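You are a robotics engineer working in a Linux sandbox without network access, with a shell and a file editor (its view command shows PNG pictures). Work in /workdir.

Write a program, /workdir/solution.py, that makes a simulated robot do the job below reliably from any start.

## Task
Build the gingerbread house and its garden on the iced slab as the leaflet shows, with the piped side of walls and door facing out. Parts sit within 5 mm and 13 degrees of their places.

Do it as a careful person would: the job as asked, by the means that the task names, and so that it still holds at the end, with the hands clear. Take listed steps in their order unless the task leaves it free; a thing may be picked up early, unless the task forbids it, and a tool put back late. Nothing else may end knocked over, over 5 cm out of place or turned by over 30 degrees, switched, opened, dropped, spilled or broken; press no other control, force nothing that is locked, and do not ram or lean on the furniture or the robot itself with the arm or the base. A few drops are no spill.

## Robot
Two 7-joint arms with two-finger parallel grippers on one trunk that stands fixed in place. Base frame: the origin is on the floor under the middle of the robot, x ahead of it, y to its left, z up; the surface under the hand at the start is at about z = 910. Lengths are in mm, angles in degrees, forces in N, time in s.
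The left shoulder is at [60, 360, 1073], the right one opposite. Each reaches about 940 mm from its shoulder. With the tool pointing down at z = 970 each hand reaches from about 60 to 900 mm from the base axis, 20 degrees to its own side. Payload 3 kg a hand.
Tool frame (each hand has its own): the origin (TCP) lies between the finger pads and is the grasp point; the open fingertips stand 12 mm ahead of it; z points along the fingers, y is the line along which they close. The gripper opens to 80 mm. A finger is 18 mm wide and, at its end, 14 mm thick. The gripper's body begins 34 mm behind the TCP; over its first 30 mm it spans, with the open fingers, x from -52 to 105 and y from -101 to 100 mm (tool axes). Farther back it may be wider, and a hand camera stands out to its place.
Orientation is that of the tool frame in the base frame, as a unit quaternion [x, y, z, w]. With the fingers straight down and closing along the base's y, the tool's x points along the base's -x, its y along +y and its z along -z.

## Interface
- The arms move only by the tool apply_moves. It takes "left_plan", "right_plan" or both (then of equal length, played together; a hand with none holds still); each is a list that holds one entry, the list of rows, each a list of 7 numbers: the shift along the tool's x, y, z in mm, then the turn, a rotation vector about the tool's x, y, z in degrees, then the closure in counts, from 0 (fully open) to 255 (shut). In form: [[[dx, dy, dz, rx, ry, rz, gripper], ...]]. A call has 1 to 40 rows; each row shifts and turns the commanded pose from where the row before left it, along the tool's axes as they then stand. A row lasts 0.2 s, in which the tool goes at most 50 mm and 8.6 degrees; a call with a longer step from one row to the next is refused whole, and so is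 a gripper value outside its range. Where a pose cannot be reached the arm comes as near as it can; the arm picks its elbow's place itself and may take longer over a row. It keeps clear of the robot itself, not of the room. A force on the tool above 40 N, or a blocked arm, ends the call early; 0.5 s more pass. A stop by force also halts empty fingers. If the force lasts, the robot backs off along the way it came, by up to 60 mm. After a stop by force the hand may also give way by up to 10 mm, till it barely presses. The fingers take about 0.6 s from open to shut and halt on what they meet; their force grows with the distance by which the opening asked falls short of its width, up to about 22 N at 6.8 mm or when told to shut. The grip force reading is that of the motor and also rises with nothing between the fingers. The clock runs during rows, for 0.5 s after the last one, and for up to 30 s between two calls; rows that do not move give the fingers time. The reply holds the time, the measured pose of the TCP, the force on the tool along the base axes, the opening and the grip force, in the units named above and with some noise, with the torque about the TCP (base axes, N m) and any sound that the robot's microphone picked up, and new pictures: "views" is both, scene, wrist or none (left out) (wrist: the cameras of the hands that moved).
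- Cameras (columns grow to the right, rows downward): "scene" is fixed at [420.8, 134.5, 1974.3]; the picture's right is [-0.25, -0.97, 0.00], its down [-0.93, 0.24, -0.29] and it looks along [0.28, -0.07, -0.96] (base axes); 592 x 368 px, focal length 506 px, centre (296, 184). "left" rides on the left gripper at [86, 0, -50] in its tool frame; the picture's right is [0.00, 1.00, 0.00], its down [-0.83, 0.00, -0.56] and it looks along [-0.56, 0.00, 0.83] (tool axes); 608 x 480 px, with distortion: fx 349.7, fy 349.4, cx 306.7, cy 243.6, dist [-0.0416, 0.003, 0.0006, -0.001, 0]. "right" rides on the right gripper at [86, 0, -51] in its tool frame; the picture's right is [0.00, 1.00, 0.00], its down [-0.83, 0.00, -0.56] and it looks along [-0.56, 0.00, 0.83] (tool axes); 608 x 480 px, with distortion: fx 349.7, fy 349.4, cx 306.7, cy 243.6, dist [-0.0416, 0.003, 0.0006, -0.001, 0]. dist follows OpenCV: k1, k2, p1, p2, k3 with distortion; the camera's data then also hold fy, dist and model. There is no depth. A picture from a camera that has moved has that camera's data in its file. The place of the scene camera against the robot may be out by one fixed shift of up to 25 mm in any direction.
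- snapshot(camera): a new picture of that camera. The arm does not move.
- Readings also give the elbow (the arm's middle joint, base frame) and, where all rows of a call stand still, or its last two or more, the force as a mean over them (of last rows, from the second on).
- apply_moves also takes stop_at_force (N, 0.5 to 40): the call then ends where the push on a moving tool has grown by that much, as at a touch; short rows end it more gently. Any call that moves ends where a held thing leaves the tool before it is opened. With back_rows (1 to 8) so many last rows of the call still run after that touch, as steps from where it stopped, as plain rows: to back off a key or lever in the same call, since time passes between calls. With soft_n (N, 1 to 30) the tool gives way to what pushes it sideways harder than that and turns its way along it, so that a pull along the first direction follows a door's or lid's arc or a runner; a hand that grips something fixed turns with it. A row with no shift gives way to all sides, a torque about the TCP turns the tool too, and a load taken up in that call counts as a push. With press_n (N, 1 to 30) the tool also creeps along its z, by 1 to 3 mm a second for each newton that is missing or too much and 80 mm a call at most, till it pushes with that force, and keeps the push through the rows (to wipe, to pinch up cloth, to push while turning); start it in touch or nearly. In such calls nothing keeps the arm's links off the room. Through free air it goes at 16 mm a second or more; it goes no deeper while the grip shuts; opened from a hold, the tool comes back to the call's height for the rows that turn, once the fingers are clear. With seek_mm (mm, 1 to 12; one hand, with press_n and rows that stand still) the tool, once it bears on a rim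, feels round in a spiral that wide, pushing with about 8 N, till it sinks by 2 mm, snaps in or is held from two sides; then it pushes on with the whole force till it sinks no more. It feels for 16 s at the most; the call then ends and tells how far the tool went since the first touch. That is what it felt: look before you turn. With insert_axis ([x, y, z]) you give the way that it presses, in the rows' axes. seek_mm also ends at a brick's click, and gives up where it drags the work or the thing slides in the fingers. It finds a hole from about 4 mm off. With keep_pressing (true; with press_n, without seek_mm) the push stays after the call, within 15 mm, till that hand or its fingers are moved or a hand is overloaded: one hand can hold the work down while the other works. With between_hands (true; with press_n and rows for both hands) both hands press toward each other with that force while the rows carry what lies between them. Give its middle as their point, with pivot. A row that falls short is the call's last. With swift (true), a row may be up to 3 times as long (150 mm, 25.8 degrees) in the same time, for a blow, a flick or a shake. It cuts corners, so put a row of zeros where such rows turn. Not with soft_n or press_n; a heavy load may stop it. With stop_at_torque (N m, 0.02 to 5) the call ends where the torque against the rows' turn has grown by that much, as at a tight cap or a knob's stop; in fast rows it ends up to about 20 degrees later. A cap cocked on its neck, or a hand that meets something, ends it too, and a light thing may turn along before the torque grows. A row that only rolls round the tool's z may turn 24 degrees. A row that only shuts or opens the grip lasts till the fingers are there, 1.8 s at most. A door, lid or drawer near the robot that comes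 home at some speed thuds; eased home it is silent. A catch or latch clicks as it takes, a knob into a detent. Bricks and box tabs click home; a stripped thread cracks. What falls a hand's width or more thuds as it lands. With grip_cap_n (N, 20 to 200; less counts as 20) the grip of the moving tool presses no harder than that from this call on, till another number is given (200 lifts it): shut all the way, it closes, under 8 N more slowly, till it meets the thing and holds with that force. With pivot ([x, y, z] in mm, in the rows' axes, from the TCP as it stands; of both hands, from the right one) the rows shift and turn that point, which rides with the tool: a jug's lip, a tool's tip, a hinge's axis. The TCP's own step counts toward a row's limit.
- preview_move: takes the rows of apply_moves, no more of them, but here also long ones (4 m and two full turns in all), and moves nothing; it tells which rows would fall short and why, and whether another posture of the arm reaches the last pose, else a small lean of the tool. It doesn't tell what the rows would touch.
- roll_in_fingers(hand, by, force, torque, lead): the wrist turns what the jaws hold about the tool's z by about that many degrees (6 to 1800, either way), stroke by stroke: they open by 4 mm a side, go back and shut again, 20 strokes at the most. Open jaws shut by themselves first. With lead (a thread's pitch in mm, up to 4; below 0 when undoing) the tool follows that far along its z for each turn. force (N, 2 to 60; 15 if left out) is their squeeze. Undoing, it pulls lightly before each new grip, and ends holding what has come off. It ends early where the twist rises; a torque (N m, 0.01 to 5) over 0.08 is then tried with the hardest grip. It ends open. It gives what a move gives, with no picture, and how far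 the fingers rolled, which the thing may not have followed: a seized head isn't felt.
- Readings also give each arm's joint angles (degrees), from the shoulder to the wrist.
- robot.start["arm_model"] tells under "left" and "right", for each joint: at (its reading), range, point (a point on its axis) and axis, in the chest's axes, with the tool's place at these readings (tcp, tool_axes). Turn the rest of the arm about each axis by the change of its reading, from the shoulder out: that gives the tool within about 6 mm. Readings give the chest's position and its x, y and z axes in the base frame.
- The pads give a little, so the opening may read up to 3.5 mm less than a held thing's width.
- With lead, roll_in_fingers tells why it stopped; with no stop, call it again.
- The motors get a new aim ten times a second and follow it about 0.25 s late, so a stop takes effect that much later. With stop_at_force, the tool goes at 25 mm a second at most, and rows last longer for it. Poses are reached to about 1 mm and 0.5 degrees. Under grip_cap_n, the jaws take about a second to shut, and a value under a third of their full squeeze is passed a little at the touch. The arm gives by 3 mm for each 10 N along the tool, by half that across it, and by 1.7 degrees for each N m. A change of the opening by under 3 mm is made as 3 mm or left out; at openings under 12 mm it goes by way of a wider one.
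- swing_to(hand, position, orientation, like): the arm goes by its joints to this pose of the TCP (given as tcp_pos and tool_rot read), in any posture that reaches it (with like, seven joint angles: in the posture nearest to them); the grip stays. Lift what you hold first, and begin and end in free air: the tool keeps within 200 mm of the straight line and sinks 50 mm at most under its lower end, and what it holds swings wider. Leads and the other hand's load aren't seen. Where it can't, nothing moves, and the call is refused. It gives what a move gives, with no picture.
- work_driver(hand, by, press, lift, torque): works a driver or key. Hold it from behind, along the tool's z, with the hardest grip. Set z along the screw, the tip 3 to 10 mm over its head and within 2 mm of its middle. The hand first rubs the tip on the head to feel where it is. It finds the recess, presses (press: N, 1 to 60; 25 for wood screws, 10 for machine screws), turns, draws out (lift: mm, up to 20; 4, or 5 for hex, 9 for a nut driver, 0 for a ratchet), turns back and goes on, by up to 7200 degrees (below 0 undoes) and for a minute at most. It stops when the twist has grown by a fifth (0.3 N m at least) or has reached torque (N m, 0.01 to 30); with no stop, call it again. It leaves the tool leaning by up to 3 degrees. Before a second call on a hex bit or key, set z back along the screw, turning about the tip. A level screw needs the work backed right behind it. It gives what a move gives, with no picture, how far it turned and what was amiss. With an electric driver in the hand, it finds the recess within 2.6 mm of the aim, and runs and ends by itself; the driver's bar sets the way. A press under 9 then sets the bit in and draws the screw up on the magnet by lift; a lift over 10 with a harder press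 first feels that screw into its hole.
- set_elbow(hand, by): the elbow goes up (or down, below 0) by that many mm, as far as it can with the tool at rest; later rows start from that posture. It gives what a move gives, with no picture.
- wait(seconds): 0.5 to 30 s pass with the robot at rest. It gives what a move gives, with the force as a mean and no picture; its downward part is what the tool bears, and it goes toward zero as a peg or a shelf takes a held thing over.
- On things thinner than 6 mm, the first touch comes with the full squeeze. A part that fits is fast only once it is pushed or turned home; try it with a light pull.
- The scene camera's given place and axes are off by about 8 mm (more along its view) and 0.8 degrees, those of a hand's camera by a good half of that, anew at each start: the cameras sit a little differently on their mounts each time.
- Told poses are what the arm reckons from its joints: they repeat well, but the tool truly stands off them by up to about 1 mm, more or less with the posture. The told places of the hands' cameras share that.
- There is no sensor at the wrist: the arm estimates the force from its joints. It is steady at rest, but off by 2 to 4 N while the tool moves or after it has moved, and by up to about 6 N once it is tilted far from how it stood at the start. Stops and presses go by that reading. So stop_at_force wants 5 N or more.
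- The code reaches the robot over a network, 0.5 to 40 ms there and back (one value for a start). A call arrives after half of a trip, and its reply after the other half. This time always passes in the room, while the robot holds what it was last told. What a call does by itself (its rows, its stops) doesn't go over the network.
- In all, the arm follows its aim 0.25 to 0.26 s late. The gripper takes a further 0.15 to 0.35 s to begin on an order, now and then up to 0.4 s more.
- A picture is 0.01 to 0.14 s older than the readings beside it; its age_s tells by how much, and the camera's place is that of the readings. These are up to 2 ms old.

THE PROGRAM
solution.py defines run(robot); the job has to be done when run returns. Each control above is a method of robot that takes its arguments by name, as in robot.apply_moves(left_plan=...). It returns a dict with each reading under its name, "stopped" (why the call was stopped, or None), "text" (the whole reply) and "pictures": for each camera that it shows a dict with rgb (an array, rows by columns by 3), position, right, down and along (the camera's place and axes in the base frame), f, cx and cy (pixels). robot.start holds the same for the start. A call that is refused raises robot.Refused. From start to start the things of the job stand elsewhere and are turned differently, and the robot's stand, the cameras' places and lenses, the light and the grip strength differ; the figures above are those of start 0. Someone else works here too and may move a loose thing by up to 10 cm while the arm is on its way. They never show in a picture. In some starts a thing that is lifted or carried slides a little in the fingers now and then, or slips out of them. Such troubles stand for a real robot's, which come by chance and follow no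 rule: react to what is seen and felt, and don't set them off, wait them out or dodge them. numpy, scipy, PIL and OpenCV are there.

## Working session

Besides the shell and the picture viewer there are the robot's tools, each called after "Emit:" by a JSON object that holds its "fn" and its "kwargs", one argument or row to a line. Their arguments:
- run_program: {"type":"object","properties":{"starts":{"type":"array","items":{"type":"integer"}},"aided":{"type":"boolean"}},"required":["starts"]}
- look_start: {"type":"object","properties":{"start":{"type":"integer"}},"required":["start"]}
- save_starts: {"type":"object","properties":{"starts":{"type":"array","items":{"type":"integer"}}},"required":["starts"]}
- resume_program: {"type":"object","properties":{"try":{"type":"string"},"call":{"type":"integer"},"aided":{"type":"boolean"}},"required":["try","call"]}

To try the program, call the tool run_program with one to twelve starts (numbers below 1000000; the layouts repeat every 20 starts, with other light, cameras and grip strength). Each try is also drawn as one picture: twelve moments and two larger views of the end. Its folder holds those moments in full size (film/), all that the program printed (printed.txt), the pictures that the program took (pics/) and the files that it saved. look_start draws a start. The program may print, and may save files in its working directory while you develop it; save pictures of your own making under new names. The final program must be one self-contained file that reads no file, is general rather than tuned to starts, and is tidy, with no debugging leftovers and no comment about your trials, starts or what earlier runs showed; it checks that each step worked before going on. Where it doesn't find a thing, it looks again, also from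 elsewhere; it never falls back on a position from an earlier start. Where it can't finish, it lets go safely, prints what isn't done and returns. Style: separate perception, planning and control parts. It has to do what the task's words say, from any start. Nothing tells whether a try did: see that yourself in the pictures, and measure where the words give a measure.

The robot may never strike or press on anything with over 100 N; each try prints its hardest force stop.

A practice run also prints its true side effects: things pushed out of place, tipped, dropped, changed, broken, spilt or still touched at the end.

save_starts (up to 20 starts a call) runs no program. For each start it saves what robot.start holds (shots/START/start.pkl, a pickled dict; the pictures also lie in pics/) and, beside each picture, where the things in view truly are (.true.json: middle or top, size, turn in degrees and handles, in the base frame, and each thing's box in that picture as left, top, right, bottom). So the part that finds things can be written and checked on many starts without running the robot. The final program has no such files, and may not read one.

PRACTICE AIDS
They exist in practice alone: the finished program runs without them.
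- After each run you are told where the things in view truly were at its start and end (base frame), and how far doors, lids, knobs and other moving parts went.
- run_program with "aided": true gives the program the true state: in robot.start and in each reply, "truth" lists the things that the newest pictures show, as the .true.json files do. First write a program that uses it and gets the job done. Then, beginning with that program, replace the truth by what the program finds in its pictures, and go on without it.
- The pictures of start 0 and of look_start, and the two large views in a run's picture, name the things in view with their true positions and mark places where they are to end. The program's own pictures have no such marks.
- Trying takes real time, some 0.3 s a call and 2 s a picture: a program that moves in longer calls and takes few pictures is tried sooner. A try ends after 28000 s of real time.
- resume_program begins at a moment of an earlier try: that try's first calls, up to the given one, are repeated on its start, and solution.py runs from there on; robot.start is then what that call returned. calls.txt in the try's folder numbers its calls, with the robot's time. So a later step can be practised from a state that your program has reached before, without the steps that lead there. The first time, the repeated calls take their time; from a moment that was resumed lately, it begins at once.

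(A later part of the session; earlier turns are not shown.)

```bash
cd /workdir; cat w/cl.sh; cat w/sum.sh; ls runs/047_start174 | head -30; grep -n -i "wafer" runs/047_start174/log.txt | head -60
```

```text
#!/bin/bash
# cl.sh run fromcall tocall [grep -v] : compact log
awk -v a=$2 -v b=$3 '{n=substr($1,2)+0} n>=a && n<=b' /workdir/runs/$1/log.txt | sed -E 's/ size .*//; s/  */ /g; s/-0\. /0 /g; s/ 0\. / 0 /g; s/( [0-9]+\/[0-9]+){4,}/ ../; s/([0-9]\.[0-9])[0-9]+ /\1 /g' | grep -Ev "IN PLACE.*True| fit |opening|${4:-XXXX}" | cut -c1-${W:-230}
#!/bin/bash
# sum.sh run : steps with trouble
grep -E "PRINT|IN PLACE.*False|END|DROP|slid|heard|Trace|Error" /workdir/runs/$1/log.txt | sed 's/ size .*//; s/  */ /g' | cut -c1-${W:-200}
calls.txt
film
film.png
log.txt
moves.txt
pics
printed.txt
s001.pkl
s002.pkl
s003.pkl
s004.pkl
s005.pkl
s006.pkl
s007.pkl
s008.pkl
s009.pkl
s010.pkl
s011.pkl
s012.pkl
s013.pkl
s014.pkl
s015.pkl
s016.pkl
s017.pkl
s018.pkl
s019.pkl
s020.pkl
s021.pkl
s022.pkl
s023.pkl
10:[25 49s] ===== find the wafer roll
11:[31 53s]   recognise [15, 16, 17] wafer roll 0.88 450/513 448/514 381/520 277/529 449/513 449/512 382/504 433/514 448/513 361/528 381/479 380/479 395/530 382/479 [ 692.26 -461.53  916.19] x [-0.05  0.03 -1.  ] z [0.44 0.9  0.  ] belief-truth [0.26 0.47 0.19] size [13.0, 112.0, 13.0]
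18:[49 59s] ===== ready the wafer roll
217:[517 128s] ===== set in the wafer roll
218:[523 131s]   recognise [146, 147, 148] wafer roll 0.87 435/499 438/501 407/510 307/504 432/497 434/499 164/518 199/485 437/500 320/421 349/523 439/502 415/558 373/462 [ 692.05 -461.41  916.27] x [-0.06  0.04 -1.  ] z [0.44 0.9  0.01] belief-truth [0.05 0.59 0.27] size [13.0, 112.0, 13.0]
219:[523 133s]   plan wafer roll | right g1.8 c0.0 gap31 at[-9.  0. 56.] z[ 0.    0.01 -1.  ] | right g1.8 c7.1 gap31 at[-9.  0. 56.] z[ 0. -0. -1.]
220:[525 134s]   fit [146, 147, 148, 149] wafer roll 151/175+120/140+162/183+113/124 d[-0.15  0.09  0.25  0.65  1.85 -0.07]
229:[548 134s] PRINT Setback (set in the wafer roll): it slipped out of the fingers.
230:[548 134s] ===== set in the wafer roll
233:[555 137s]   recognise [150, 151, 152] wafer roll 0.02 9/483 14/473 11/479 16/471 14/488 8/479 14/498 9/498 10/445 18/298 20/324 20/353 12/509 12/454 [ 701.1  -467.34  925.68] x [-0.07 -0.07 -1.  ] z [ 0.49  0.86 -0.09] belief-truth [ 95.1   86.66 918.68] size [13.0, 112.0, 13.0]
234:[573 144s]   recognise [159, 160, 161] wafer roll 0.00 16/162 0/0 0/0 5/84 20/216 47/362 35/347 6/24 0/0 22/287 18/180 47/280 3/10 0/0 [ 775.78 -264.5   904.96] x [-0.21  0.   -0.98] z [ 0.98  0.   -0.21] belief-truth [169.78 289.5  897.96] size [13.0, 112.0, 13.0]
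235:[591 152s]   recognise [168, 169, 170] wafer roll 0.08 22/127 3/12 19/110 22/202 21/277 23/255 25/227 19/118 14/76 21/114 15/92 17/101 9/92 0/17 [ 682.69 -184.56  916.38] x [-0.19  0.01 -0.98] z [ 0.98 -0.07 -0.19] belief-truth [ 76.69 369.44 909.38] size [13.0, 112.0, 13.0]
236:[591 159s]   recognise [168, 169, 170] wafer roll 0.10 9/42 16/92 9/70 18/134 11/153 17/155 12/146 11/160 13/177 13/99 7/24 7/33 8/26 [ 698.18 -181.18  914.77] x [-0.16 -0.   -0.99] z [ 0.99  0.02 -0.16] belief-truth [ 92.18 372.82 907.77] size [13.0, 112.0, 13.0]
237:[597 163s]   recognise [171, 172, 173] wafer roll 0.17 14/108 13/32 14/35 14/105 20/141 18/233 23/270 11/160 3/6 15/122 9/55 12/114 10/66 2/10 [ 689.76 -190.03  914.62] x [ 0.15 -0.04 -0.99] z [-0.93  0.34 -0.15] belief-truth [ 83.76 363.97 907.62] size [13.0, 112.0, 13.0]
238:[627 172s] PRINT Setback (set in the wafer roll): it is nowhere to be seen.
239:[627 172s] ===== set in the wafer roll
240:[639 178s]   recognise [192, 193, 194] wafer roll 0.10 18/112 6/26 11/97 16/104 32/224 23/254 17/206 15/207 7/36 17/105 19/104 16/93 11/125 4/38 [ 687.37 -203.55  917.55] x [-0.08 -0.   -1.  ] z [ 0.99 -0.09 -0.08] belief-truth [ 81.37 350.45 910.55] size [13.0, 112.0, 13.0]
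241:[645 182s]   recognise [195, 196, 197] wafer roll 0.08 17/137 9/55 11/77 22/126 25/260 19/223 25/275 18/224 9/54 16/118 12/85 20/133 11/82 5/45 [ 688.06 -193.96  915.4 ] x [ 0.1  -0.01 -0.99] z [-0.99  0.1  -0.1 ] belief-truth [ 82.06 360.04 908.4 ] size [13.0, 112.0, 13.0]
242:[645 189s]   recognise [195, 196, 197] wafer roll 0.13 12/42 18/156 9/103 15/101 16/143 18/110 16/117 11/127 11/144 5/61 3/47 [ 688.36 -198.18  915.49] x [ 0.11 -0.01 -0.99] z [-0.98  0.17 -0.11] belief-truth [ 82.36 355.82 908.49] size [13.0, 112.0, 13.0]
243:[657 196s]   recognise [201, 202, 203] wafer roll 0.17 18/119 5/22 18/98 23/130 25/239 24/220 22/168 10/187 15/107 21/108 16/87 26/121 4/42 4/9 8/39 4/6 4/6 4/6 [ 710.54 -190.93  911.08] x [-0.16  0.   -0.99] z [ 0.99 -0.01 -0.16] belief-truth [104.54 363.07 904.08] size [13.0, 112.0, 13.0]
244:[657 203s]   recognise [201, 202, 203] wafer roll 0.17 4/6 16/89 14/115 15/95 15/124 16/111 13/113 6/104 9/85 4/6 5/9 [ 710.55 -191.36  911.12] x [-0.16  0.   -0.99] z [ 0.99 -0.01 -0.16] belief-truth [104.55 362.64 904.12] size [13.0, 112.0, 13.0]
245:[663 207s]   recognise [204, 205, 206] wafer roll 0.11 15/98 9/19 9/35 14/111 18/139 17/233 22/260 10/131 7/30 18/124 12/94 15/114 8/45 3/28 [ 689.51 -196.73  911.25] x [ 0.19 -0.03 -0.98] z [-0.97  0.13 -0.2 ] belief-truth [ 83.51 357.27 904.25] size [13.0, 112.0, 13.0]
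246:[675 213s]   recognise [210, 211, 212] wafer roll 0.00 14/143 0/0 0/0 7/25 33/340 56/351 50/340 10/95 0/0 19/288 44/294 14/210 10/38 0/0 [ 775.78 -267.5   904.96] x [-0.21  0.   -0.98] z [ 0.98  0.   -0.21] belief-truth [169.78 286.5  897.96] size [13.0, 112.0, 13.0]
247:[713 226s] PRINT Setback (set in the wafer roll): it is nowhere to be seen.
248:[713 226s] ===== set in the wafer roll
249:[725 232s]   recognise [234, 235, 236] wafer roll 0.17 23/130 8/52 8/92 20/187 20/286 15/242 28/261 11/115 6/28 15/100 18/115 16/90 6/43 2/4 3/6 1/4 [ 700.01 -200.78  914.76] x [-0.07 -0.01 -1.  ] z [ 1.   -0.02 -0.07] belief-truth [ 94.01 353.22 907.76] size [13.0, 112.0, 13.0]
250:[725 240s]   recognise [234, 235, 236] wafer roll 0.08 1/4 18/113 16/123 8/82 17/145 7/81 14/168 12/143 15/150 4/9 1/4 [ 700.32 -200.76  914.77] x [-0.07 -0.01 -1.  ] z [ 1.   -0.02 -0.07] belief-truth [ 94.32 353.24 907.77] size [13.0, 112.0, 13.0]
251:[731 244s]   recognise [237, 238, 239] wafer roll 0.00 19/120 0/0 0/0 16/103 20/114 13/199 9/212 2/77 0/0 19/113 15/128 18/121 0/15 0/0 [ 691.48 -182.85  904.96] x [ 0.21 -0.03 -0.98] z [-0.97  0.13 -0.21] belief-truth [ 85.48 371.15 897.96] size [13.0, 112.0, 13.0]
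252:[743 251s]   recognise [243, 244, 245] wafer roll 0.00 18/118 3/16 10/58 15/196 22/271 14/243 30/224 17/128 14/111 19/125 17/112 18/120 4/35 0/0 4/14 0/0 [ 697.5  -184.94  911.03] x [-0.14  0.   -0.99] z [ 0.99 -0.03 -0.14] belief-truth [ 91.5  369.06 904.03] size [13.0, 112.0, 13.0]
253:[743 258s]   recognise [243, 244, 245] wafer roll 0.00 0/0 16/80 17/92 20/190 21/165 17/148 13/125 7/70 14/31 5/13 0/0 [ 697.5  -184.94  911.03] x [-0.14  0.   -0.99] z [ 0.99 -0.03 -0.14] belief-truth [ 91.5  369.06 904.03] size [13.0, 112.0, 13.0]
254:[749 262s]   recognise [246, 247, 248] wafer roll 0.08 14/142 8/29 10/43 14/158 14/151 17/228 14/261 13/145 6/21 15/114 21/127 17/97 7/42 4/20 [ 690.56 -181.82  912.33] x [ 0.17 -0.04 -0.99] z [-0.94  0.28 -0.17] belief-truth [ 84.56 372.18 905.33] size [13.0, 112.0, 13.0]
255:[761 267s]   recognise [252, 253, 254] wafer roll 0.00 17/158 0/0 0/0 7/86 20/211 43/345 30/339 13/59 0/0 11/143 6/91 0/42 11/16 0/0 [ 775.78 -263.    904.96] x [-0.21  0.   -0.98] z [ 0.98  0.   -0.21] belief-truth [169.78 291.   897.96] size [13.0, 112.0, 13.0]
256:[797 279s] PRINT Setback (set in the wafer roll): it is nowhere to be seen.
257:[797 279s] ===== set in the wafer roll
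258:[809 286s]   recognise [276, 277, 278] wafer roll 0.00 18/113 10/50 7/18 17/109 17/265 27/232 27/228 19/148 18/123 17/118 14/95 18/104 4/40 0/0 4/13 0/0 [ 697.6  -176.24  912.42] x [-0.12 -0.   -0.99] z [ 0.99  0.09 -0.12] belief-truth [ 91.6  377.76 905.42] size [13.0, 112.0, 13.0]
259:[809 293s]   recognise [276, 277, 278] wafer roll 0.00 0/0 19/177 13/81 17/124 13/115 11/127 10/143 25/239 15/105 4/12 0/0 [ 697.6  -176.24  912.42] x [-0.12 -0.   -0.99] z [ 0.99  0.09 -0.12] belief-truth [ 91.6  377.76 905.42] size [13.0, 112.0, 13.0]
260:[815 297s]   recognise [279, 280, 281] wafer roll 0.10 17/128 10/54 9/89 17/124 22/262 18/214 12/259 19/226 12/79 17/118 21/116 19/106 11/105 16/107 [ 687.09 -183.6   919.73] x [-0.03 -0.   -1.  ] z [ 1.    0.09 -0.03] belief-truth [ 81.09 370.4  912.73] size [13.0, 112.0, 13.0]
261:[827 303s]   recognise [285, 286, 287] wafer roll 0.08 19/108 3/12 17/112 17/202 17/274 22/259 25/222 19/147 13/98 18/90 17/128 22/122 8/66 8/26 [ 684.55 -185.55  914.77] x [-0.17  0.01 -0.98] z [ 0.98 -0.05 -0.17] belief-truth [ 78.55 368.45 907.77] size [13.0, 112.0, 13.0]
262:[827 310s]   recognise [285, 286, 287] wafer roll 0.00 4/13 18/104 14/92 19/142 16/118 18/164 16/161 13/32 3/42 4/34 0/0 3/12 0/0 [ 697.97 -188.8   911.46] x [-0.12  0.   -0.99] z [ 0.99 -0.04 -0.12] belief-truth [ 91.97 365.2  904.46] size [13.0, 112.0, 13.0]
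263:[833 315s]   recognise [288, 289, 290] wafer roll 0.00 12/107 8/38 8/12 17/125 18/137 11/221 22/273 16/191 9/32 19/108 23/128 15/137 5/37 0/0 0/0 0/0 [ 678.16 -200.93  909.5 ] x [ 0.14 -0.01 -0.99] z [-0.99  0.   -0.14] belief-truth [ 72.16 353.07 902.5 ] size [13.0, 112.0, 13.0]
264:[845 320s]   recognise [294, 295, 296] wafer roll 0.00 12/137 0/0 0/0 3/82 33/339 45/351 39/337 10/151 0/0 16/206 48/260 29/248 0/0 0/0 [ 775.78 -267.5   904.96] x [-0.21  0.   -0.98] z [ 0.98  0.   -0.21] belief-truth [169.78 286.5  897.96] size [13.0, 112.0, 13.0]
265:[883 332s] PRINT Setback (set in the wafer roll): it is nowhere to be seen.
266:[883 332s] ===== set in the wafer roll
267:[895 338s]   recognise [318, 319, 320] wafer roll 0.07 20/118 3/14 17/86 20/128 22/255 25/260 23/226 12/193 12/116 21/106 17/142 16/97 10/79 7/15 [ 682.85 -192.8   916.59] x [-0.2   0.   -0.98] z [ 0.98 -0.01 -0.2 ] belief-truth [ 76.85 361.2  909.59] size [13.0, 112.0, 13.0]
268:[895 345s]   recognise [318, 319, 320] wafer roll 0.31 14/41 16/104 18/169 19/168 9/108 18/168 11/99 21/106 16/129 10/82 4/18 11/50 4/12 4/6 4/6 [ 699.27 -193.29  914.39] x [-0.09  0.01 -1.  ] z [ 0.99 -0.06 -0.09] belief-truth [ 93.27 360.71 907.39] size [13.0, 112.0, 13.0]
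269:[901 349s]   recognise [321, 322, 323] wafer roll 0.00 23/108 0/0 0/0 14/78 16/116 8/226 12/175 2/77 0/0 15/107 16/137 20/180 0/0 0/0 [ 691.48 -182.85  904.96] x [ 0.21 -0.03 -0.98] z [-0.97  0.13 -0.21] belief-truth [ 85.48 371.15 897.96] size [13.0, 112.0, 13.0]
270:[913 355s]   recognise [327, 328, 329] wafer roll 0.25 18/123 7/29 20/94 18/201 16/255 23/250 28/217 15/121 16/102 19/118 18/126 19/115 7/57 4/6 12/69 7/27 [ 699.   -185.33  914.59] x [-0.13  0.   -0.99] z [ 0.99 -0.01 -0.13] belief-truth [ 93.   368.67 907.59] size [13.0, 112.0, 13.0]
271:[913 363s]   recognise [327, 328, 329] wafer roll 0.23 7/30 17/136 21/111 25/191 17/141 11/98 14/138 16/158 14/31 10/56 1/34 [ 660.87 -210.14  925.68] x [ 0.38  0.03 -0.92] z [-0.06  1.    0.  ] belief-truth [ 54.87 343.86 918.68] size [13.0, 112.0, 13.0]
272:[919 367s]   recognise [330, 331, 332] wafer roll 0.21 17/121 8/13 5/8 16/110 18/135 21/252 13/261 19/184 5/14 20/113 18/111 14/96 9/38 7/35 [ 688.46 -201.03  914.13] x [ 0.15 -0.01 -0.99] z [-0.99 -0.   -0.15] belief-truth [ 82.46 352.97 907.13] size [13.0, 112.0, 13.0]
273:[931 373s]   recognise [336, 337, 338] wafer roll 0.00 20/181 0/0 0/0 2/89 10/143 44/346 35/340 12/145 0/0 15/262 37/251 17/237 7/10 0/0 [ 775.78 -263.    904.96] x [-0.21  0.   -0.98] z [ 0.98  0.   -0.21] belief-truth [169.78 291.   897.96] size [13.0, 112.0, 13.0]
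274:[967 384s] PRINT Setback (set in the wafer roll): it is nowhere to be seen.
275:[967 384s] PRINT FAILED set in the wafer roll
```

```bash
cd /workdir; sed -n 217,232p runs/047_start174/log.txt | cut -c1-260; awk '{n=substr($1,2)+0} n>=520 && n<=552' runs/047_start174/moves.txt | cut -c1-240 | head -60; head -3 runs/047_start174/moves.txt
```

```text
[517 128s] ===== set in the wafer roll
[523 131s]   recognise [146, 147, 148] wafer roll 0.87 435/499 438/501 407/510 307/504 432/497 434/499 164/518 199/485 437/500 320/421 349/523 439/502 415/558 373/462 [ 692.05 -461.41  916.27] x [-0.06  0.04 -1.  ] z [0.44 0.9  0.01] belief-truth [0.05 0.59 0.
[523 133s]   plan wafer roll | right g1.8 c0.0 gap31 at[-9.  0. 56.] z[ 0.    0.01 -1.  ] | right g1.8 c7.1 gap31 at[-9.  0. 56.] z[ 0. -0. -1.]
[525 134s]   fit [146, 147, 148, 149] wafer roll 151/175+120/140+162/183+113/124 d[-0.15  0.09  0.25  0.65  1.85 -0.07]
[527 134s]   opening right 31 31.5 0.2
[529 134s]   feel right short 0.9 [-0.4 -0.5  1. ]
[531 134s]   opening right 13.6 13.3 0.0
[533 134s]   opening right 17.5 17.5 0.1
[535 134s]   opening right 12.600000000000001 12.5 0.3
[539 134s]   holds right True (13, 0.5) 12.5 1.1
[544 134s]   holds right True (13,) 12.5 1.0
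[548 134s]   holds right False (13,) 12.5 0.1
[548 134s] PRINT Setback (set in the wafer roll): it slipped out of the fingers.
[548 134s] ===== set in the wafer roll
[550 134s]    TEXT ['heard: thud']
[552 134s]    TEXT ['heard: thud']
1 left 21 [-0.17  0.06 -0.44 -0.17  0.1   0.08] [ 758.3   84.1 1110.6] [-1.   1.3  1.1] 80.2 0.1 [ 19  40  14  57 -32  85 -86] 
3 left 18 [-0.1  -0.18 -0.11 -0.25  0.07 -0.02] [ 606.4   98.9 1077.7] [ 0.7 -1.9  2.5] 80.2 0.1 [ 12   1  13 124   2  35  -6] 
5 left 10 [-0.36  0.68  0.86  0.41 -0.1  -0.08] [ 672.9   61.5 1212.4] [-0.7 -0.6  0.9] 80.2 0.0 [15 21 14 71 -4 84 -2] 
```

```bash
cd /workdir; cat src/e_control.py
```

```text
# --------------------------------------------------------------------------------------------
# Control: the arms
# --------------------------------------------------------------------------------------------

HOVER, SAG = 20.0, 22.0
GRIP_FORCE, NO_CAP, FIRM = 20.0, 200.0, 0.5
EASY_JOINTS = [0, -35, 0, 140, 0, 75, 0]


class Setback(Exception):
    """A step did not work; the message says what was seen or felt."""


class Slip(Setback):
    """The robot has felt a held thing leave the fingers."""


class Tangle(Setback):
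    """A joint has come to its end."""


def paced(path, speed):
    """The poses, one for each row, that follow a path at up to speed mm a row, gently at both ends."""
    marks = np.r_[0, np.cumsum([stride(a, b) for a, b in itertools.pairwise(path)])]
    poses, done = [], 0.0
    while done < marks[-1] - 0.01:
        done = min(done + min(speed, 7 + 0.7 * done, 4 + 0.4 * (marks[-1] - done)), marks[-1])
        k = np.searchsorted(marks, done)
        poses.append(blend(path[k - 1], path[k], (done - marks[k - 1]) / (marks[k] - marks[k - 1])))
    return poses


class Arm:
    """One arm with its hand and camera."""

    def __init__(self, rig, side):
        self.rig, self.side, self.camera, self.closure = rig, side, Camera(), 0
        start = rig.robot.start
        self.shoulder = np.add(start["chest position"], start["arm_model"][side]["point"][0])
        self.rest = shift(390, np.sign(self.shoulder[1]) * 500, TABLE + 260) @ DOWN
        self.hand = Thing("hand", hand_shape(80))
        self.read(start)

    @property
    def pose(self):
        return self.hand.pose

    @property
    def posture(self):
        return Posture(self.shoulder, self.pose)

    @property
    def contorted(self):
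        """Whether the elbow has wandered to the side or the wrist has flipped over."""
        return abs(self.joints[2]) > 45 or abs(self.joints[4]) > 125 or self.joints[5] < 0

    def read(self, reply):
        self.gap, self.force = reply[f"{self.side}_finger_gap"], np.array(reply[f"{self.side}_wrist_force"])
        self.grip_force, self.joints = reply[f"{self.side}_finger_force"], np.array(reply[f"{self.side}_joint angles"])
        pose = shift(*reply[f"{self.side}_tcp_pos"])
        pose[:3, :3] = Rotation.from_quat(reply[f"{self.side}_tool_rot"]).as_matrix()
        self.hand.pose, self.hand.shape = pose, hand_shape(round(self.gap))

    def play(self, poses, **options):
        """Plays one row for each pose, counted from where the tool is. Returns why it stopped early, or None."""
        stopped, last = None, self.pose
        while poses and not stopped:
            chunk, poses = poses[:40], poses[40:]
            rows = [[*map(float, untwist(inverse(a) @ b)), self.closure] for a, b in itertools.pairwise([last, *chunk])]
            reply, last = self.rig.call("apply_moves", **{f"{self.side}_plan": [rows]}, **options), chunk[-1]
            shortfalls = (line for line in reply["text"].splitlines() if "out of reach" in line)
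            stopped = reply["stopped"] or next(shortfalls, None)
        return stopped

    def follow(self, path, speed):
        """Follows a path through free air to its end. If it cannot, it goes back a little along the way it came."""
        poses = paced([self.pose, *path], speed) + [path[-1]]
        stopped = self.play(poses)
        if not stopped and stride(self.pose, path[-1]) > 5:
            stopped = self.play(paced([self.pose, path[-1]], speed) + [path[-1]])
        if stopped and "left the tool" in stopped:
            raise Slip(f"the {self.side} hand has lost its hold")
        if stopped or stride(self.pose, path[-1]) > 8:
            passed = poses[:np.argmin([stride(self.pose, pose) for pose in poses])]
            self.play(paced([self.pose, *passed[:-5:-1]], speed / 2))
            trouble = Tangle if stopped and "at its end" in stopped else Setback
            raise trouble(f"the {self.side} arm did not arrive ({stopped or 'it fell short'})")

    def feel_way(self, pose, speed=3.0, force=8.0):
        """Goes slowly straight to a pose, unless it meets something. Returns how far it stays short."""
        self.play(paced([self.pose, pose], speed) + [pose], stop_at_force=force)
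        return np.linalg.norm((pose - self.pose)[:3, 3])

    def settle(self, pose, point, tolerance=0.25):
        """Takes a pose so exactly that a point in the tool frame is within tolerance, sideways."""
        self.follow([pose], 6)
        for _ in range(4):
            error = apply(pose, point) - apply(self.pose, point)
            if np.linalg.norm(error[:2]) < tolerance:
                break
            self.follow([shift(*0.8 * error[:2]) @ self.pose], 6)

    def back_off(self):
        """Draws the fingers straight back from what lies between them."""
        self.follow([self.pose @ shift(z=-STANDOFF)], 10)

    def rise(self, height):
        """Goes straight up by a height, or as much of it as the arm reaches."""
        self.play(paced([self.pose, shift(z=height) @ self.pose], 10))

    def press(self, pose, force=17.0):
        """Goes down towards a pose till the fingertips touch, and then bears on what they touch."""
        self.feel_way(pose, 1.2, 6)
        for _ in range(8):
            if self.force[2] > force:
                return
            self.play([shift(z=-np.clip((force - self.force[2]) / 3, 1, 3)) @ self.pose] * 3)
        raise Setback("the fingertips find nothing to bear on")

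    def set_opening(self, gap):
        """Takes the fingers to a width, or as far as what lies between them allows, and waits till they rest."""
        self.closure, cap = round(255 * (1 - gap / 80)), NO_CAP if gap else GRIP_FORCE
        for _ in range(5):
            before = self.gap
            if not self.play([self.pose], grip_cap_n=cap) and (abs(self.gap - before) < 0.4 or self.gap > 79):
                return

    def holds(self, width, least=0.2):
        """Whether the fingers bear on something of about this width with at least a given force."""
        forces = []
        while len(forces) < 4 and sum(forces) < 4:
            self.play([self.pose])
            forces.append(self.grip_force)
        return np.mean(forces) > least and abs(self.gap + 1 - width) < 3.5 + width / 30

    def grasp(self, width, squeeze):
        """Shuts the fingers on a part. Returns whether they hold it.

        On a soft part they first only close in, which lines it up, and then squeeze it a little tighter each time.
        """
        self.set_opening(width + 0.6 if squeeze else 0)
        for extra in (-0.3, 0, 0.3, 0.6) if squeeze else ():
            self.set_opening(width + 4.5)
            self.set_opening(width - squeeze - extra)
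            if self.holds(width, FIRM):
                return True
        return not squeeze and self.holds(width, FIRM)


class Rig:
    """Both arms, kept out of each other's way."""

    def __init__(self, robot, world):
        self.robot, self.world = robot, world
        self.arms = self.left, self.right = Arm(self, "left"), Arm(self, "right")
        self.lowest = TABLE + 150

    def call(self, control, **arguments):
        """Uses one of the robot's controls and takes in the readings."""
        try:
            reply = getattr(self.robot, control)(**arguments)
        except self.robot.Refused as refusal:
            raise Setback(f"the robot refused: {refusal}") from refusal
        for arm in self.arms:
            arm.read(reply)
        return reply

    def other(self, arm):
        return self.right if arm is self.left else self.left

    def idle_arms(self):
        return [arm for arm in self.arms if not self.world.load(arm.hand)]

    def nearer_arm(self, point):
        return min(self.idle_arms(), key=lambda arm: np.linalg.norm(point - arm.shoulder))

    def heights(self, margin):
        world = self.world
        things = [thing for thing in [*world.scene(), world.backdrop]
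                  if thing.known and thing.carrier not in (self.left.hand, self.right.hand)]
        return HeightMap(things, margin, self.lowest)

    def bulk(self, arm):
        """Points in the tool frame that cover the hand and what it holds, even if that slides down in the fingers."""
        load = [apply(slide @ part.local, part.shape.cloud) for part in self.world.load(arm.hand)
                for slide in (shift(), shift(z=SAG), shift(*-SAG * arm.pose[2, :3]))]
        return np.vstack([hand_points(min(arm.gap, 80)), *load])

    def path_to(self, arm, target):
        margin = 22 if arm in self.idle_arms() else 14
        return route(arm.shoulder, arm.pose, target, self.bulk(arm), self.heights(margin))

    def room_on_way(self, arm, poses):
        """How near an arm comes to the other one, as that stands, at some poses."""
        return Posture(arm.shoulder, poses).room_from(self.other(arm).posture).min()

    def go(self, arm, target):
        """Takes the hand, and what it holds, over everything on the table to a pose."""
        speed = 40 if arm in self.idle_arms() else 24
        try:
            arm.follow(self.path_to(arm, target), speed)
        except Tangle:
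            self.unwind(arm)
            arm.follow(self.path_to(arm, target), speed)

    def travel(self, arm, target):
        """Goes to a pose; an idle arm in the way gives way."""
        if stride(arm.pose, target) < 1:
            return
        other = self.other(arm)
        if arm in self.idle_arms() and arm.contorted:
            self.unwind(arm)
        self.make_way(arm, self.path_to(arm, target))
        try:
            self.go(arm, target)
        except Slip:
            raise
        except Setback:
            if other not in self.idle_arms() or stride(other.pose, other.rest) < 10:
                raise
            self.withdraw(other)
            self.go(arm, target)

    def retreat(self, arm):
        """Where a hand is out of the other's way: at rest, or with a load on its own side near the table's front."""
        if arm in self.idle_arms():
            return arm.rest
        pose = placed_at((450, np.sign(arm.shoulder[1]) * 200, TABLE + 100), DOWN)
        return shift(z=self.heights(14).lift(Posture(arm.shoulder, pose), self.bulk(arm))[0]) @ pose

    def withdraw(self, arm):
        """Takes a hand out of the other's way. If the other arm bars the way back, that one goes first."""
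        other = self.other(arm)
        mine, theirs = (self.room_on_way(each, self.path_to(each, self.retreat(each))) for each in (arm, other))
        if mine < min(25, theirs - 15):
            self.go(other, self.retreat(other))
        try:
            self.go(arm, self.retreat(arm))
        except Slip:
            raise
        except Setback:
            self.go(other, self.retreat(other))
            self.go(arm, self.retreat(arm))

    def make_way(self, arm, poses):
        if self.other(arm) in self.idle_arms() and self.room_on_way(arm, poses) < 25:
            self.withdraw(self.other(arm))

    def unwind(self, arm):
        """Swings an arm back to its usual posture, high over its own side of the table."""
        pose = shift(430, np.sign(arm.shoulder[1]) * 330, TABLE + 300) @ DOWN
        raised = placed_at((*arm.pose[:2, 3], pose[2, 3]), righted(arm.pose, 0.5))
        with contextlib.suppress(Setback):
            arm.follow(self.path_to(arm, raised), 24)
        self.call("swing_to", hand=arm.side, position=pose[:3, 3].tolist(), like=EASY_JOINTS,
                  orientation=Rotation.from_matrix(pose[:3, :3]).as_quat().tolist())

    def shot(self, arm, picture=None):
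        """A new picture of an arm's camera, or a given one, with the hands as they stand."""
        picture = picture or self.robot.snapshot(camera=arm.side)["pictures"][arm.side]
        return Shot(picture, arm.camera, [Thing("hand", each.hand.shape, pose=each.pose) for each in self.arms])

    def viewpoints(self, arm, point, distances, avoided=None):
        """Where an arm can look at a point from, clear of the given poses of the other arm."""
        other = self.other(arm)
        if avoided is None:
            avoided = other.rest if other in self.idle_arms() else other.pose
        views = Viewpoints(arm.shoulder, point, distances, self.heights(22), Posture(other.shoulder, avoided))
        if not len(views.poses):
            raise Setback(f"the {arm.side} camera cannot get a view")
        return views

    def look_from(self, arm, pose):
        self.travel(arm, pose)
        if arm.closure:
            arm.set_opening(80)
        return self.shot(arm)

    def look_at(self, arm, point, distance, azimuth, depression):
        """A picture of a point from about the given side, counted from the way that the arm points."""
        views = self.viewpoints(arm, point, (distance, 1.25 * distance))
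        return self.look_from(arm, views.nearest(heading(point - arm.shoulder) + azimuth, depression))
```

```bash
cd /workdir; cat src/g_job.py
```

```text
# --------------------------------------------------------------------------------------------
# Control: taking, carrying and setting in parts, and sliding the slab and the rack
# --------------------------------------------------------------------------------------------


def persist(what, attempts, step, *arguments):
    """Does a step, again after each setback. Returns whether it worked in the end."""
    for _ in range(attempts):
        try:
            step(*arguments)
            return True
        except Setback as setback:
            print(f"Setback ({what}): {setback}.")
    return False


class Carry:
    """One part on its way as a plan's holds have it: in one hand, or passed on to the other."""

    def __init__(self, finder, part, plan):
        self.finder, self.rig, self.world, self.part = finder, finder.rig, finder.world, part
        self.source, *self.handover, self.target = plan
        self.arm, self.grip = self.source.arm, self.source.grip

    @property
    def in_hand(self):
        """The part's pose in the tool frame. A gumdrop's slight tilt is left out, as it drops onto its foot anyway."""
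        planned, local = inverse(self.grip.pose), self.part.local
        slight = self.part.kind in GUMDROP_KINDS.values() and angle_between(planned[:3, 2], local[:3, 2]) < 12
        return placed_at(local[:3, 3], planned) if slight else local

    def measure(self, doubt=0.4):
        return self.finder.measure(self.part, self.grip, self.arm, self.rig.other(self.arm), doubt)

    def find_in_hand(self):
        if not self.measure(3.0):
            raise Setback("it is not seen in the fingers")

    def still_held(self):
        """Whether the part is still in the fingers; if it has slipped out, it is taken to lie below them."""
        part = self.part
        if part.carrier is self.arm.hand and not self.arm.holds(self.grip.width):
            part.put_on(None)
            part.pose = shift(z=TABLE + 25 - part.middle[2]) @ part.pose
        return part.carrier is self.arm.hand

    def close_on(self, hold):
        """Comes in along the fingers to a hold and closes them on the part."""
        part, arm = self.part, hold.arm
        arm.set_opening(hold.gap)
        arm.follow([hold.tool @ shift(z=-35)], 12)
        if arm.feel_way(hold.tool, 5) > 3:
            part.blocked_tools.append(hold.tool)
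            arm.back_off()
            raise Setback("the fingers met something on their way to it")
        if not arm.grasp(hold.grip.width, part.kind.squeeze):
            part.failed_widths.append(hold.grip.width)
            self.let_go(hold)
            raise Setback("the fingers find no hold on it")
        self.arm, self.grip = arm, hold.grip
        part.carrier, part.local = arm.hand, inverse(hold.grip.pose)

    def pick(self, shots):
        """Takes the part, which the pictures show, and lifts it clear."""
        part, arm, hold = self.part, self.arm, self.source
        on_part = inverse(part.pose) @ hold.part
        self.rig.make_way(arm, hold.tool)
        self.finder.confirm(part, shots, self.rig.look_from(arm, hold.tool @ shift(z=-STANDOFF)))
        hold.part = part.pose @ on_part
        self.close_on(hold)
        arm.follow([shift(z=HOVER) @ hold.tool], 5)
        if not arm.holds(hold.grip.width):
            arm.feel_way(hold.tool, 4)
            self.let_go(hold)
            raise Setback("it does not stay in the fingers")
        if self.handover:
            self.pass_on(*self.handover)

    def pass_on(self, give, take):
        """Hands the part over to the other hand; both arms then draw apart."""
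        rig, part = self.rig, self.part
        rig.withdraw(take.arm)
        rig.travel(give.arm, give.tool)
        rig.travel(take.arm, take.tool @ shift(z=-2 * STANDOFF))
        take.arm.set_opening(take.gap)
        self.find_in_hand()
        take.arm.follow([part.pose @ take.grip.pose @ shift(z=-STANDOFF)], 12)
        self.measure()
        take.part = part.pose
        self.close_on(take)
        self.let_go(give)
        give.arm.back_off()
        rig.withdraw(give.arm)
        rig.withdraw(take.arm)

    def let_go(self, hold):
        """Opens the fingers, at first only so far that the part can come to rest between them, and draws them back."""
        for gap in (min(hold.grip.width + 5, hold.gap), hold.gap):
            hold.arm.set_opening(gap)
        if self.part.carrier is hold.arm.hand:
            self.part.put_on(None)
        hold.arm.back_off()

    def set_down(self, hold):
        """Lowers the part to a pose, or till it meets something, and lets go."""
        tool = hold.part @ inverse(self.in_hand)
        self.rig.travel(self.arm, shift(z=HOVER) @ tool)
        self.arm.feel_way(tool, 4)
        self.let_go(hold)

    def put_back(self):
        """Sets the part down where it came from, or on a free spot if it has changed hands."""
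        if self.still_held():
            self.arm.rise(30)
            spots = (parking_for(self.rig.arms, self.world, self.part, rest) for rest in self.part.kind.rests[::-1])
            holds = filter(None, (spot.best_hold(self.arm, self.grip, 100) for spot in spots))
            self.set_down(self.source if self.arm is self.source.arm else next(holds, self.target))


class Insertion(Carry):
    """A carry to a part's seat, guided by the holder's camera and the other hand's."""

    def __init__(self, finder, part, plan):
        super().__init__(finder, part, plan)
        self.watcher = self.rig.other(self.target.arm)
        self.goal = inverse(self.world.slab.pose) @ self.target.part

    def tool_for(self, offset):
        """The tool's pose that holds the part at an offset from its goal on the slab."""
        return self.world.slab.pose @ shift(*offset) @ self.goal @ inverse(self.in_hand)

    def watching_pose(self, hover, distances):
        """Where the other camera best sees the part go in, clear of the holder's way to a point over the seat."""
        rig, part = self.rig, self.part
        tools = [self.tool_for(stage) for stage in part.stages]
        sights = [(Thing(part.name, part.shape, part.colours, tool @ part.local),
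                   [*self.world.scene(part), Thing("hand", self.arm.hand.shape, pose=tool)],
                   (tool @ CAMERA_IN_TOOL)[:3, 3]) for tool in tools]
        path = np.concatenate([rig.path_to(self.arm, self.tool_for(hover))[::-3], tools])
        views = rig.viewpoints(self.watcher, sights[-1][0].middle, distances, path)
        return views.best_for(sights, self.watcher.pose)

    def approach(self):
        """Posts the other camera, checks the slab with it, and takes the part over its seat."""
        rig, hover = self.rig, self.part.stages[0] + HOVER * UP
        for _ in range(3):
            try:
                post = self.watching_pose(hover, (230, 280, 340))
            except Setback:
                rig.withdraw(self.arm)
                post = self.watching_pose(hover, range(230, 531, 50))
            if self.finder.follow(self.world.slab, [rig.look_from(self.watcher, post)]) < 10:
                rig.travel(self.arm, self.tool_for(hover))
                rig.travel(self.watcher, post)
                return
        raise Setback("the slab does not stay in one place")

    def line_up(self, offset):
        """Brings the part exactly to an offset from its goal, as both cameras see it."""
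        around = Surroundings(self.world, self.part, self.part.pose[None])
        for tolerance in (2.5, 5, 8, 12):
            if around.room(self.tool_for((0, 0, 0)), self.target.gap) < -1:
                raise Setback("it has slid so far in the fingers that the hand has no room")
            tool = self.tool_for(offset)
            self.arm.settle(tool, self.part.local[:3, 3])
            self.measure()
            if stride(tool, self.tool_for(offset)) < tolerance:
                self.arm.settle(self.tool_for(offset), self.part.local[:3, 3])
                return
        raise Setback("it does not hold still in the fingers")

    def lower(self):
        """Takes the part over its seat and down into it, till it bears lightly on it."""
        part, arm = self.part, self.arm
        if not self.still_held():
            return
        self.approach()
        self.find_in_hand()
        for stage, onward in itertools.pairwise([*part.stages, -UP]):
            self.line_up(stage)
            if arm.feel_way(self.tool_for(onward)) > 4:
                break
        self.measure()
        distance, angle = misfit(part, self.world.slab.pose @ self.goal)
        if distance > 3 or np.radians(angle) * part.shape.radius > 6:
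            arm.follow([shift(z=HOVER) @ arm.pose], 5)
            raise Setback(f"it stopped {distance:.0f} mm and {angle:.0f} degrees from its place")

    def set_in(self):
        """Lowers the part into its seat, lets go, and checks that it stands there."""
        part = self.part
        lowered = persist(f"lowering the {part.name}", 2, self.lower)
        if not self.still_held():
            raise Setback("it slipped out of the fingers")
        if not lowered:
            raise Setback("it does not go in as it is held")
        self.let_go(self.target)
        if not self.finder.in_place(part, [self.rig.shot(self.watcher), self.rig.look_from(self.arm, self.arm.pose)]):
            raise Setback("it is not seen in its place after it was let go")


class Slider:
    """Slides the slab or the rack over the table with the left hand, and keeps count of how far.

    The fingertips bear on a handle point of the tray. Work on it has to be within a reach of the shoulder.
    """

    def __init__(self, finder, tray, handle, reach):
        self.finder, self.rig, self.world, self.tray = finder, finder.rig, finder.world, tray
        self.handle, self.reach = handle, reach
        self.arm, self.moved = self.rig.left, np.zeros(3)

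    def relocate(self, move):
        """Finds the tray again after it was meant to slide by a move."""
        tray, before = self.tray, self.tray.middle
        tray.pose = shift(*move) @ tray.pose
        self.finder.refind(tray, self.arm)
        self.moved += tray.middle - before

    def draw_near(self, pose):
        """Draws the tray till work at a pose on it is near enough. Returns whether that was needed."""
        tray, arm = self.tray, self.arm
        for attempt in range(4):
            others = [thing for thing in self.world.scene(tray) if thing.carrier is not tray]
            move = plan_draw(tray, arm.shoulder, (pose[0, 3], 0, 0), self.reach, others)
            tool = tray.pose @ shift(*self.handle) @ DOWN @ shift(z=-FINGERTIP)
            if np.linalg.norm(move) < 15 or Surroundings(self.world, tray, tray.pose[None]).room(tool, 80) < 2:
                return attempt > 0
            self.rig.make_way(arm, shift(*move) @ tool)
            if self.finder.follow(tray, [self.rig.look_from(arm, shift(z=HOVER) @ tool)]) < 8:
                self.rig.travel(arm, shift(z=HOVER) @ tool)
                arm.follow([shift(z=6) @ tool], 6)
                arm.press(shift(z=-4) @ tool)
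                arm.play(paced([arm.pose, shift(*move + 6 * unit(move)) @ arm.pose], 6))
                arm.rise(30)
                self.relocate(move)
        return True

    def push_back(self):
        """Pushes the slab by its front edge to near where it stood."""
        slab, arm = self.tray, self.arm
        for _ in range(3):
            ahead = slab.pose[:3, 0]
            move = -(self.moved @ ahead + 8) * ahead
            if np.linalg.norm(self.moved) < 42 or move @ ahead < 8:
                return
            tool = slab.pose @ shift(-166.5, 0, -7) @ turn(y=160) @ shift(9, 0, -FINGERTIP)
            self.rig.look_from(arm, shift(*-15 * ahead) @ tool)
            arm.feel_way(shift(*move - UP) @ tool, 2.5, 25)
            arm.play(paced([arm.pose, shift(*-20 * ahead) @ arm.pose], 3))
            self.relocate(move)
        raise Setback("it does not slide")


# --------------------------------------------------------------------------------------------
# The job
# --------------------------------------------------------------------------------------------


class Builder:
    """Carries out the leaflet's steps in their order, and tries again where one does not work."""

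    def __init__(self, robot):
        self.world = world = World()
        self.rig = Rig(robot, world)
        self.finder = Finder(self.rig)
        self.slab = Slider(self.finder, world.slab, (-128, 0, 0), 765)
        self.rack = Slider(self.finder, world.rack, (-215, -135, 8), 780)
        self.mishap = False

    def steps(self):
        """The slab goes back to its place before the fences and sticks are set, as these tip easily."""
        parts = self.world.parts
        loose = [part for part in parts if part.home is None]
        settings = [(f"set in the {part.name}", self.add, part) for part in parts]
        return [("look round", self.finder.survey),
                *[(f"find the {part.name}", self.finder.locate, part) for part in loose],
                *[(f"ready the {part.name}", self.ready, part) for part in loose],
                *settings[:-4],
                ("push the slab back", self.slab.push_back),
                ("check the house", self.review, parts[:-4]),
                *settings[-4:],
                ("check all parts", self.review, parts)]

    def build(self):
        """Does the steps till one fails for good, clears up, and tells what is left."""
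        steps = self.steps()
        while steps and persist(steps[0][0], 6, *steps[0][1:]):
            steps.pop(0)
        clearing_up = [("push the slab back", self.slab.push_back),
                       *[(f"take the {arm.side} hand away", self.rig.withdraw, arm) for arm in self.rig.arms]]
        steps += [step for step in clearing_up if not persist(step[0], 3, *step[1:])]
        print("Not done: " + "; ".join(step[0] for step in steps) + "." if steps else "The house and its garden stand.")

    @contextlib.contextmanager
    def holding(self, carry, shots):
        """Picks a part up, and puts it back if it is still in the hand afterwards."""
        try:
            carry.pick(shots)
            yield
        finally:
            persist(f"put the {carry.part.name} back", 3, carry.put_back)

    def plan(self, part, target):
        """The holds that take a part to a target: with one hand if that is possible, else with both."""
        source, spot = source_of(self.world, part), apply(self.world.slab.pose, (-200, 0, 100))
        arms, grips = self.rig.arms, all_grips(part, part.pose)
        plan = plan_transfer(arms, part.kind.grips, source, target, 12) or plan_transfer(arms, grips, source, target)
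        if plan or part.kind.brittle:
            return plan
        return plan_handover(arms, grips, source, target, spot, self.rig.heights(22))

    def rearrange(self, part, shots, beside_slab=False):
        """Makes a part easier to take: sets it down on a free spot, or else shoves it into the open."""
        parkings = (parking_for(self.rig.arms, self.world, part, rest, beside_slab)
                    for rest in part.kind.rests if resting_height(part.shape, rest) < 26)
        plan = next(filter(None, (self.plan(part, parking) for parking in parkings)), None)
        if plan:
            carry = Carry(self.finder, part, plan)
            with self.holding(carry, shots):
                carry.set_down(carry.target)
        else:
            self.shove(part, shots)

    def shove(self, part, shots):
        """Slides a part along with the shut fingertips, and then looks whether a tray has gone along."""
        plan = plan_shove(self.rig.arms, self.world, part)
        if not plan:
            raise Setback("no hand can take it as it lies")
        arm, tool, move, depth = plan
        touched = [tray for tray in self.world.trays if clearance(part, part.pose, [tray]) < 10]
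        self.rig.make_way(arm, shift(*move) @ tool)
        self.finder.confirm(part, shots, self.rig.look_from(arm, shift(z=STANDOFF) @ tool))
        arm.set_opening(0)
        arm.follow([shift(z=20) @ tool], 10)
        if arm.feel_way(shift(z=-depth) @ tool) < depth + 2.5:
            part.put_on(None)
            part.pose = shift(*move) @ part.pose
            arm.feel_way(shift(*move) @ arm.pose, 5, 12)
            arm.feel_way(shift(*-PUSH_PLAY * unit(move) * (not depth)) @ arm.pose)
        arm.rise(STANDOFF)
        for tray in touched:
            self.finder.refind(tray, arm)

    def nudge(self, part):
        """Pushes a part that leans in its slot upright with the shut fingertips."""
        plan = plan_nudge(self.rig.arms, self.world, part)
        if not plan:
            raise Setback("it leans, and no hand can get at it")
        arm, tool, move = plan
        self.rig.make_way(arm, tool)
        self.rig.travel(arm, shift(z=STANDOFF) @ tool)
        arm.set_opening(0)
        if arm.feel_way(tool, 5) < 3:
            arm.feel_way(shift(*move) @ tool, 1)
            arm.feel_way(tool, 2)
            part.local = part.seat
        arm.rise(STANDOFF)

    def ready(self, part):
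        """Sees to it that a loose part is out of the slab's way and, if it is a gumdrop, on its foot."""
        for _ in range(3):
            upright = part.known and (part.kind is WAFERS or part.pose[2, 2] > 0.9)
            if upright and not in_slabs_way(self.world, apply(part.pose, part.shape.corners)):
                return
            self.rearrange(part, self.finder.locate(part), beside_slab=True)
            self.finder.locate(part)
        raise Setback("it does not come to rest as wanted")

    def add(self, part):
        """Sets in the next part. After a mishap with it, those that stood already are checked first."""
        earlier = self.world.parts[:self.world.parts.index(part)]
        if self.mishap and earlier:
            self.finder.locate(part)
            self.review(earlier)
        self.mishap = True
        self.install(part)
        self.mishap = False

    def install(self, part):
        """Brings a part to its seat from wherever it is, in several goes if it lies awkwardly."""
        slab = self.world.slab
        for _ in range(5):
            shots = self.finder.locate(part)
            if seated(part, slab):
                part.put_on(slab)
                return
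            slab_drawn = self.slab.draw_near(part.seat)
            rack_drawn = part.carrier is self.world.rack and self.rack.draw_near(part.local)
            if slab_drawn or rack_drawn:
                shots = self.finder.locate(part)
            plan = self.plan(part, seat_of(self.world, part))
            if plan:
                insertion = Insertion(self.finder, part, plan)
                with self.holding(insertion, shots):
                    insertion.set_in()
                return
            if leaning(part, slab):
                self.nudge(part)
            else:
                self.rearrange(part, shots)
        raise Setback("no hand can take it to its place")

    def review(self, parts):
        """Looks at the work from all round, and sets in again those of some parts that are out of place."""
        slab = self.world.slab
        shots = [self.rig.look_at(arm, slab.middle + 20 * UP, 280, *side)
                 for arm in self.rig.arms for side in ((-50, 50), (0, 45), (50, 50))]
        self.finder.follow(slab, shots)
        amiss = [part for part in parts
                 if not (part.known and seated(part, slab) and self.finder.in_place(part, shots))]
        for part in amiss:
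            self.install(part)


def run(robot):
    Builder(robot).build()
```

```bash
cd /workdir; awk '$1>=520 && $1<=552' runs/047_start174/moves.txt | cut -c1-240; sed -n 520,552p runs/047_start174/calls.txt | cut -c1-200
```

```text
520 right 15 [-0.31 -0.93  0.45 -0.04  0.28  0.09] [ 673.9 -473.2 1021.9] [-0.6  0.2 -1.1] 79.8 0.0 [ -3  16  -8 106   3  58 -42] 
522 right 12 [ 0.39  0.76  0.14 -0.22 -0.13 -0.19] [ 743.6 -474.5 1033.9] [-2.1  0.6  0.3] 79.8 0.1 [ -1  42 -15  62  11  93   0] 
524 right 16 [ 0.51  0.37 -0.74  0.02  0.1   0.01] [ 691.3 -462.1  986. ] [-0.5 -0.4 -0.1] 79.8 0.0 [ -5  20  -4 104   2  56 -74] 
526 right 1 [-0.09  0.04 -0.1   0.    0.    0.  ] [ 691.3 -462.   986.1] [-0.5 -0.4 -0.1] 31.5 0.0 [ -5  20  -4 104   2  56 -74] 
527 right 1 [-0.  0.  0.  0.  0.  0.] [ 691.3 -462.   986.1] [-0.6 -0.4 -0.1] 31.5 0.2 [ -5  20  -4 104   2  56 -74] 
528 right 5 [-0.06 -0.42  0.08  0.07 -0.1   0.1 ] [ 693.6 -462.2  960.4] [-0.8  0.9  0.6] 31.5 0.1 [ -6  24  -4 103   3  56 -75] 
529 right 8 [ 0.36  0.66  0.44  0.07 -0.1   0.1 ] [ 691.4 -461.5  925.1] [-0.4 -0.5  1. ] 31.5 0.1 [ -6  26  -4 105   3  51 -75] 
530 right 1 [ 0.09 -0.04 -0.   -0.    0.    0.  ] [ 691.4 -461.6  925.1] [-0.4 -0.5  1. ] 13.3 0.1 [ -6  26  -4 105   3  51 -75] 
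531 right 1 [-0.09  0.04  0.   -0.    0.    0.  ] [ 691.4 -461.5  925.1] [-0.3 -0.4  1. ] 13.3 0.0 [ -6  26  -4 105   3  51 -75] 
532 right 1 [-0.  0. -0. -0.  0.  0.] [ 691.4 -461.5  925.1] [-0.3 -0.5  1. ] 17.5 0.1 [ -6  26  -4 105   3  51 -75] 
533 right 1 [-0.  0. -0. -0.  0.  0.] [ 691.4 -461.5  925.1] [-0.3 -0.5  1. ] 17.5 0.1 [ -6  26  -4 105   3  51 -75] 
534 right 1 [ 0.09 -0.04 -0.   -0.    0.    0.  ] [ 691.4 -461.6  925.1] [-0.3 -0.5  1. ] 12.5 0.7 [ -6  26  -4 105   3  51 -75] 
535 right 1 [ 0.  0. -0. -0.  0.  0.] [ 691.4 -461.6  925.1] [-0.4 -0.7  1. ] 12.5 0.3 [ -6  26  -4 105   3  51 -75] 
536 right 1 [ 0.  0. -0. -0.  0.  0.] [ 691.4 -461.6  925.1] [-0.4 -0.6  1. ] 12.5 0.3 [ -6  26  -4 105   3  51 -75] 
537 right 1 [ 0.  0. -0. -0.  0.  0.] [ 691.4 -461.6  925.1] [-0.3 -0.4  0.9] 12.5 0.6 [ -6  26  -4 105   3  51 -75] 
538 right 1 [-0.09  0.04  0.   -0.    0.    0.  ] [ 691.4 -461.5  925.1] [-0.2 -0.5  0.9] 12.5 0.5 [ -6  26  -4 105   3  51 -75] 
539 right 1 [-0.  0. -0. -0.  0.  0.] [ 691.4 -461.5  925.1] [-0.4 -0.5  0.9] 12.5 1.1 [ -6  26  -4 105   3  51 -75] 
540 right 6 [ 0.1  -0.54  0.29  0.07 -0.1   0.1 ] [ 692.6 -461.8  945.2] [-0.8 -0.7 -0.7] 12.5 0.3 [ -6  24  -4 104   3  54 -75] 
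541 right 1 [ 0.  -0.   0.1 -0.   0.   0. ] [ 692.6 -461.8  945.1] [-0.9 -0.7 -0.5] 12.5 0.1 [ -6  24  -4 104   3  54 -75] 
542 right 1 [-0.   0.  -0.1 -0.   0.   0. ] [ 692.6 -461.8  945.2] [-0.8 -0.7 -0.8] 12.5 0.4 [ -6  24  -4 104   3  54 -75] 
543 right 1 [ 0.  -0.   0.1 -0.   0.   0. ] [ 692.6 -461.8  945.1] [-0.9 -0.6 -0.6] 12.5 0.3 [ -6  24  -4 104   3  54 -75] 
544 right 1 [-0.09  0.04  0.   -0.    0.    0.  ] [ 692.6 -461.7  945.1] [-0.9 -0.6 -0.6] 12.5 1.0 [ -6  24  -4 104   3  54 -75] 
545 right 1 [ 0.09 -0.04 -0.   -0.    0.    0.  ] [ 692.6 -461.8  945.1] [-0.9 -0.6 -0.7] 12.5 0.1 [ -6  24  -4 104   3  54 -75] 
546 right 1 [-0.   0.  -0.1 -0.   0.   0. ] [ 692.6 -461.8  945.2] [-0.9 -0.6 -0.7] 12.5 0.3 [ -6  24  -4 104   3  54 -75] 
547 right 1 [ 0.  -0.   0.1 -0.   0.   0. ] [ 692.6 -461.8  945.1] [-0.9 -0.6 -0.6] 12.5 0.1 [ -6  24  -4 104   3  54 -75] 
548 right 1 [-0.  0.  0. -0.  0.  0.] [ 692.6 -461.8  945.1] [-0.8 -0.7 -0.7] 12.5 0.1 [ -6  24  -4 104   3  54 -75] 
549 right 20 [ 0.2   0.56 -0.96  0.47  0.06 -0.44] [ 677.  -445.5 1042.1] [-0.7  0.4  0.1] 12.5 0.2 [  8  15 -17 104   4  61  34] 
550 right 1 [-0.07  0.07  0.1   0.    0.   -0.  ] [ 677.1 -445.5 1042. ] [-0.7  0.3  0.2] 80.2 0.1 [  8  15 -17 104   4  61  34] 
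552 right 15 [-0.28 -0.43 -0.55 -0.18 -0.11 -0.02] [ 673.7 -472.9 1041.7] [-1.3  0.3  0.6] 80.2 0.0 [ -2  14 -10 104   4  61 -43] 
520 819.4 s apply_moves
521 819.4 s snapshot
522 822.4 s apply_moves
523 822.4 s snapshot
524 831.3 s apply_moves
525 831.3 s snapshot
526 833.0 s apply_moves
527 833.7 s apply_moves
528 835.2 s apply_moves
529 837.3 s apply_moves
530 838.5 s apply_moves
531 839.2 s apply_moves
532 840.3 s apply_moves
533 841.0 s apply_moves
534 841.9 s apply_moves
535 842.6 s apply_moves
536 843.3 s apply_moves
537 844.0 s apply_moves
538 844.7 s apply_moves
539 845.4 s apply_moves
540 847.1 s apply_moves
541 847.9 s apply_moves
542 848.6 s apply_moves
543 849.3 s apply_moves
544 850.0 s apply_moves
545 850.7 s apply_moves
546 851.4 s apply_moves
547 852.1 s apply_moves
548 852.8 s apply_moves
549 857.5 s apply_moves
550 859.0 s apply_moves
551 859.0 s snapshot
552 862.8 s apply_moves
```

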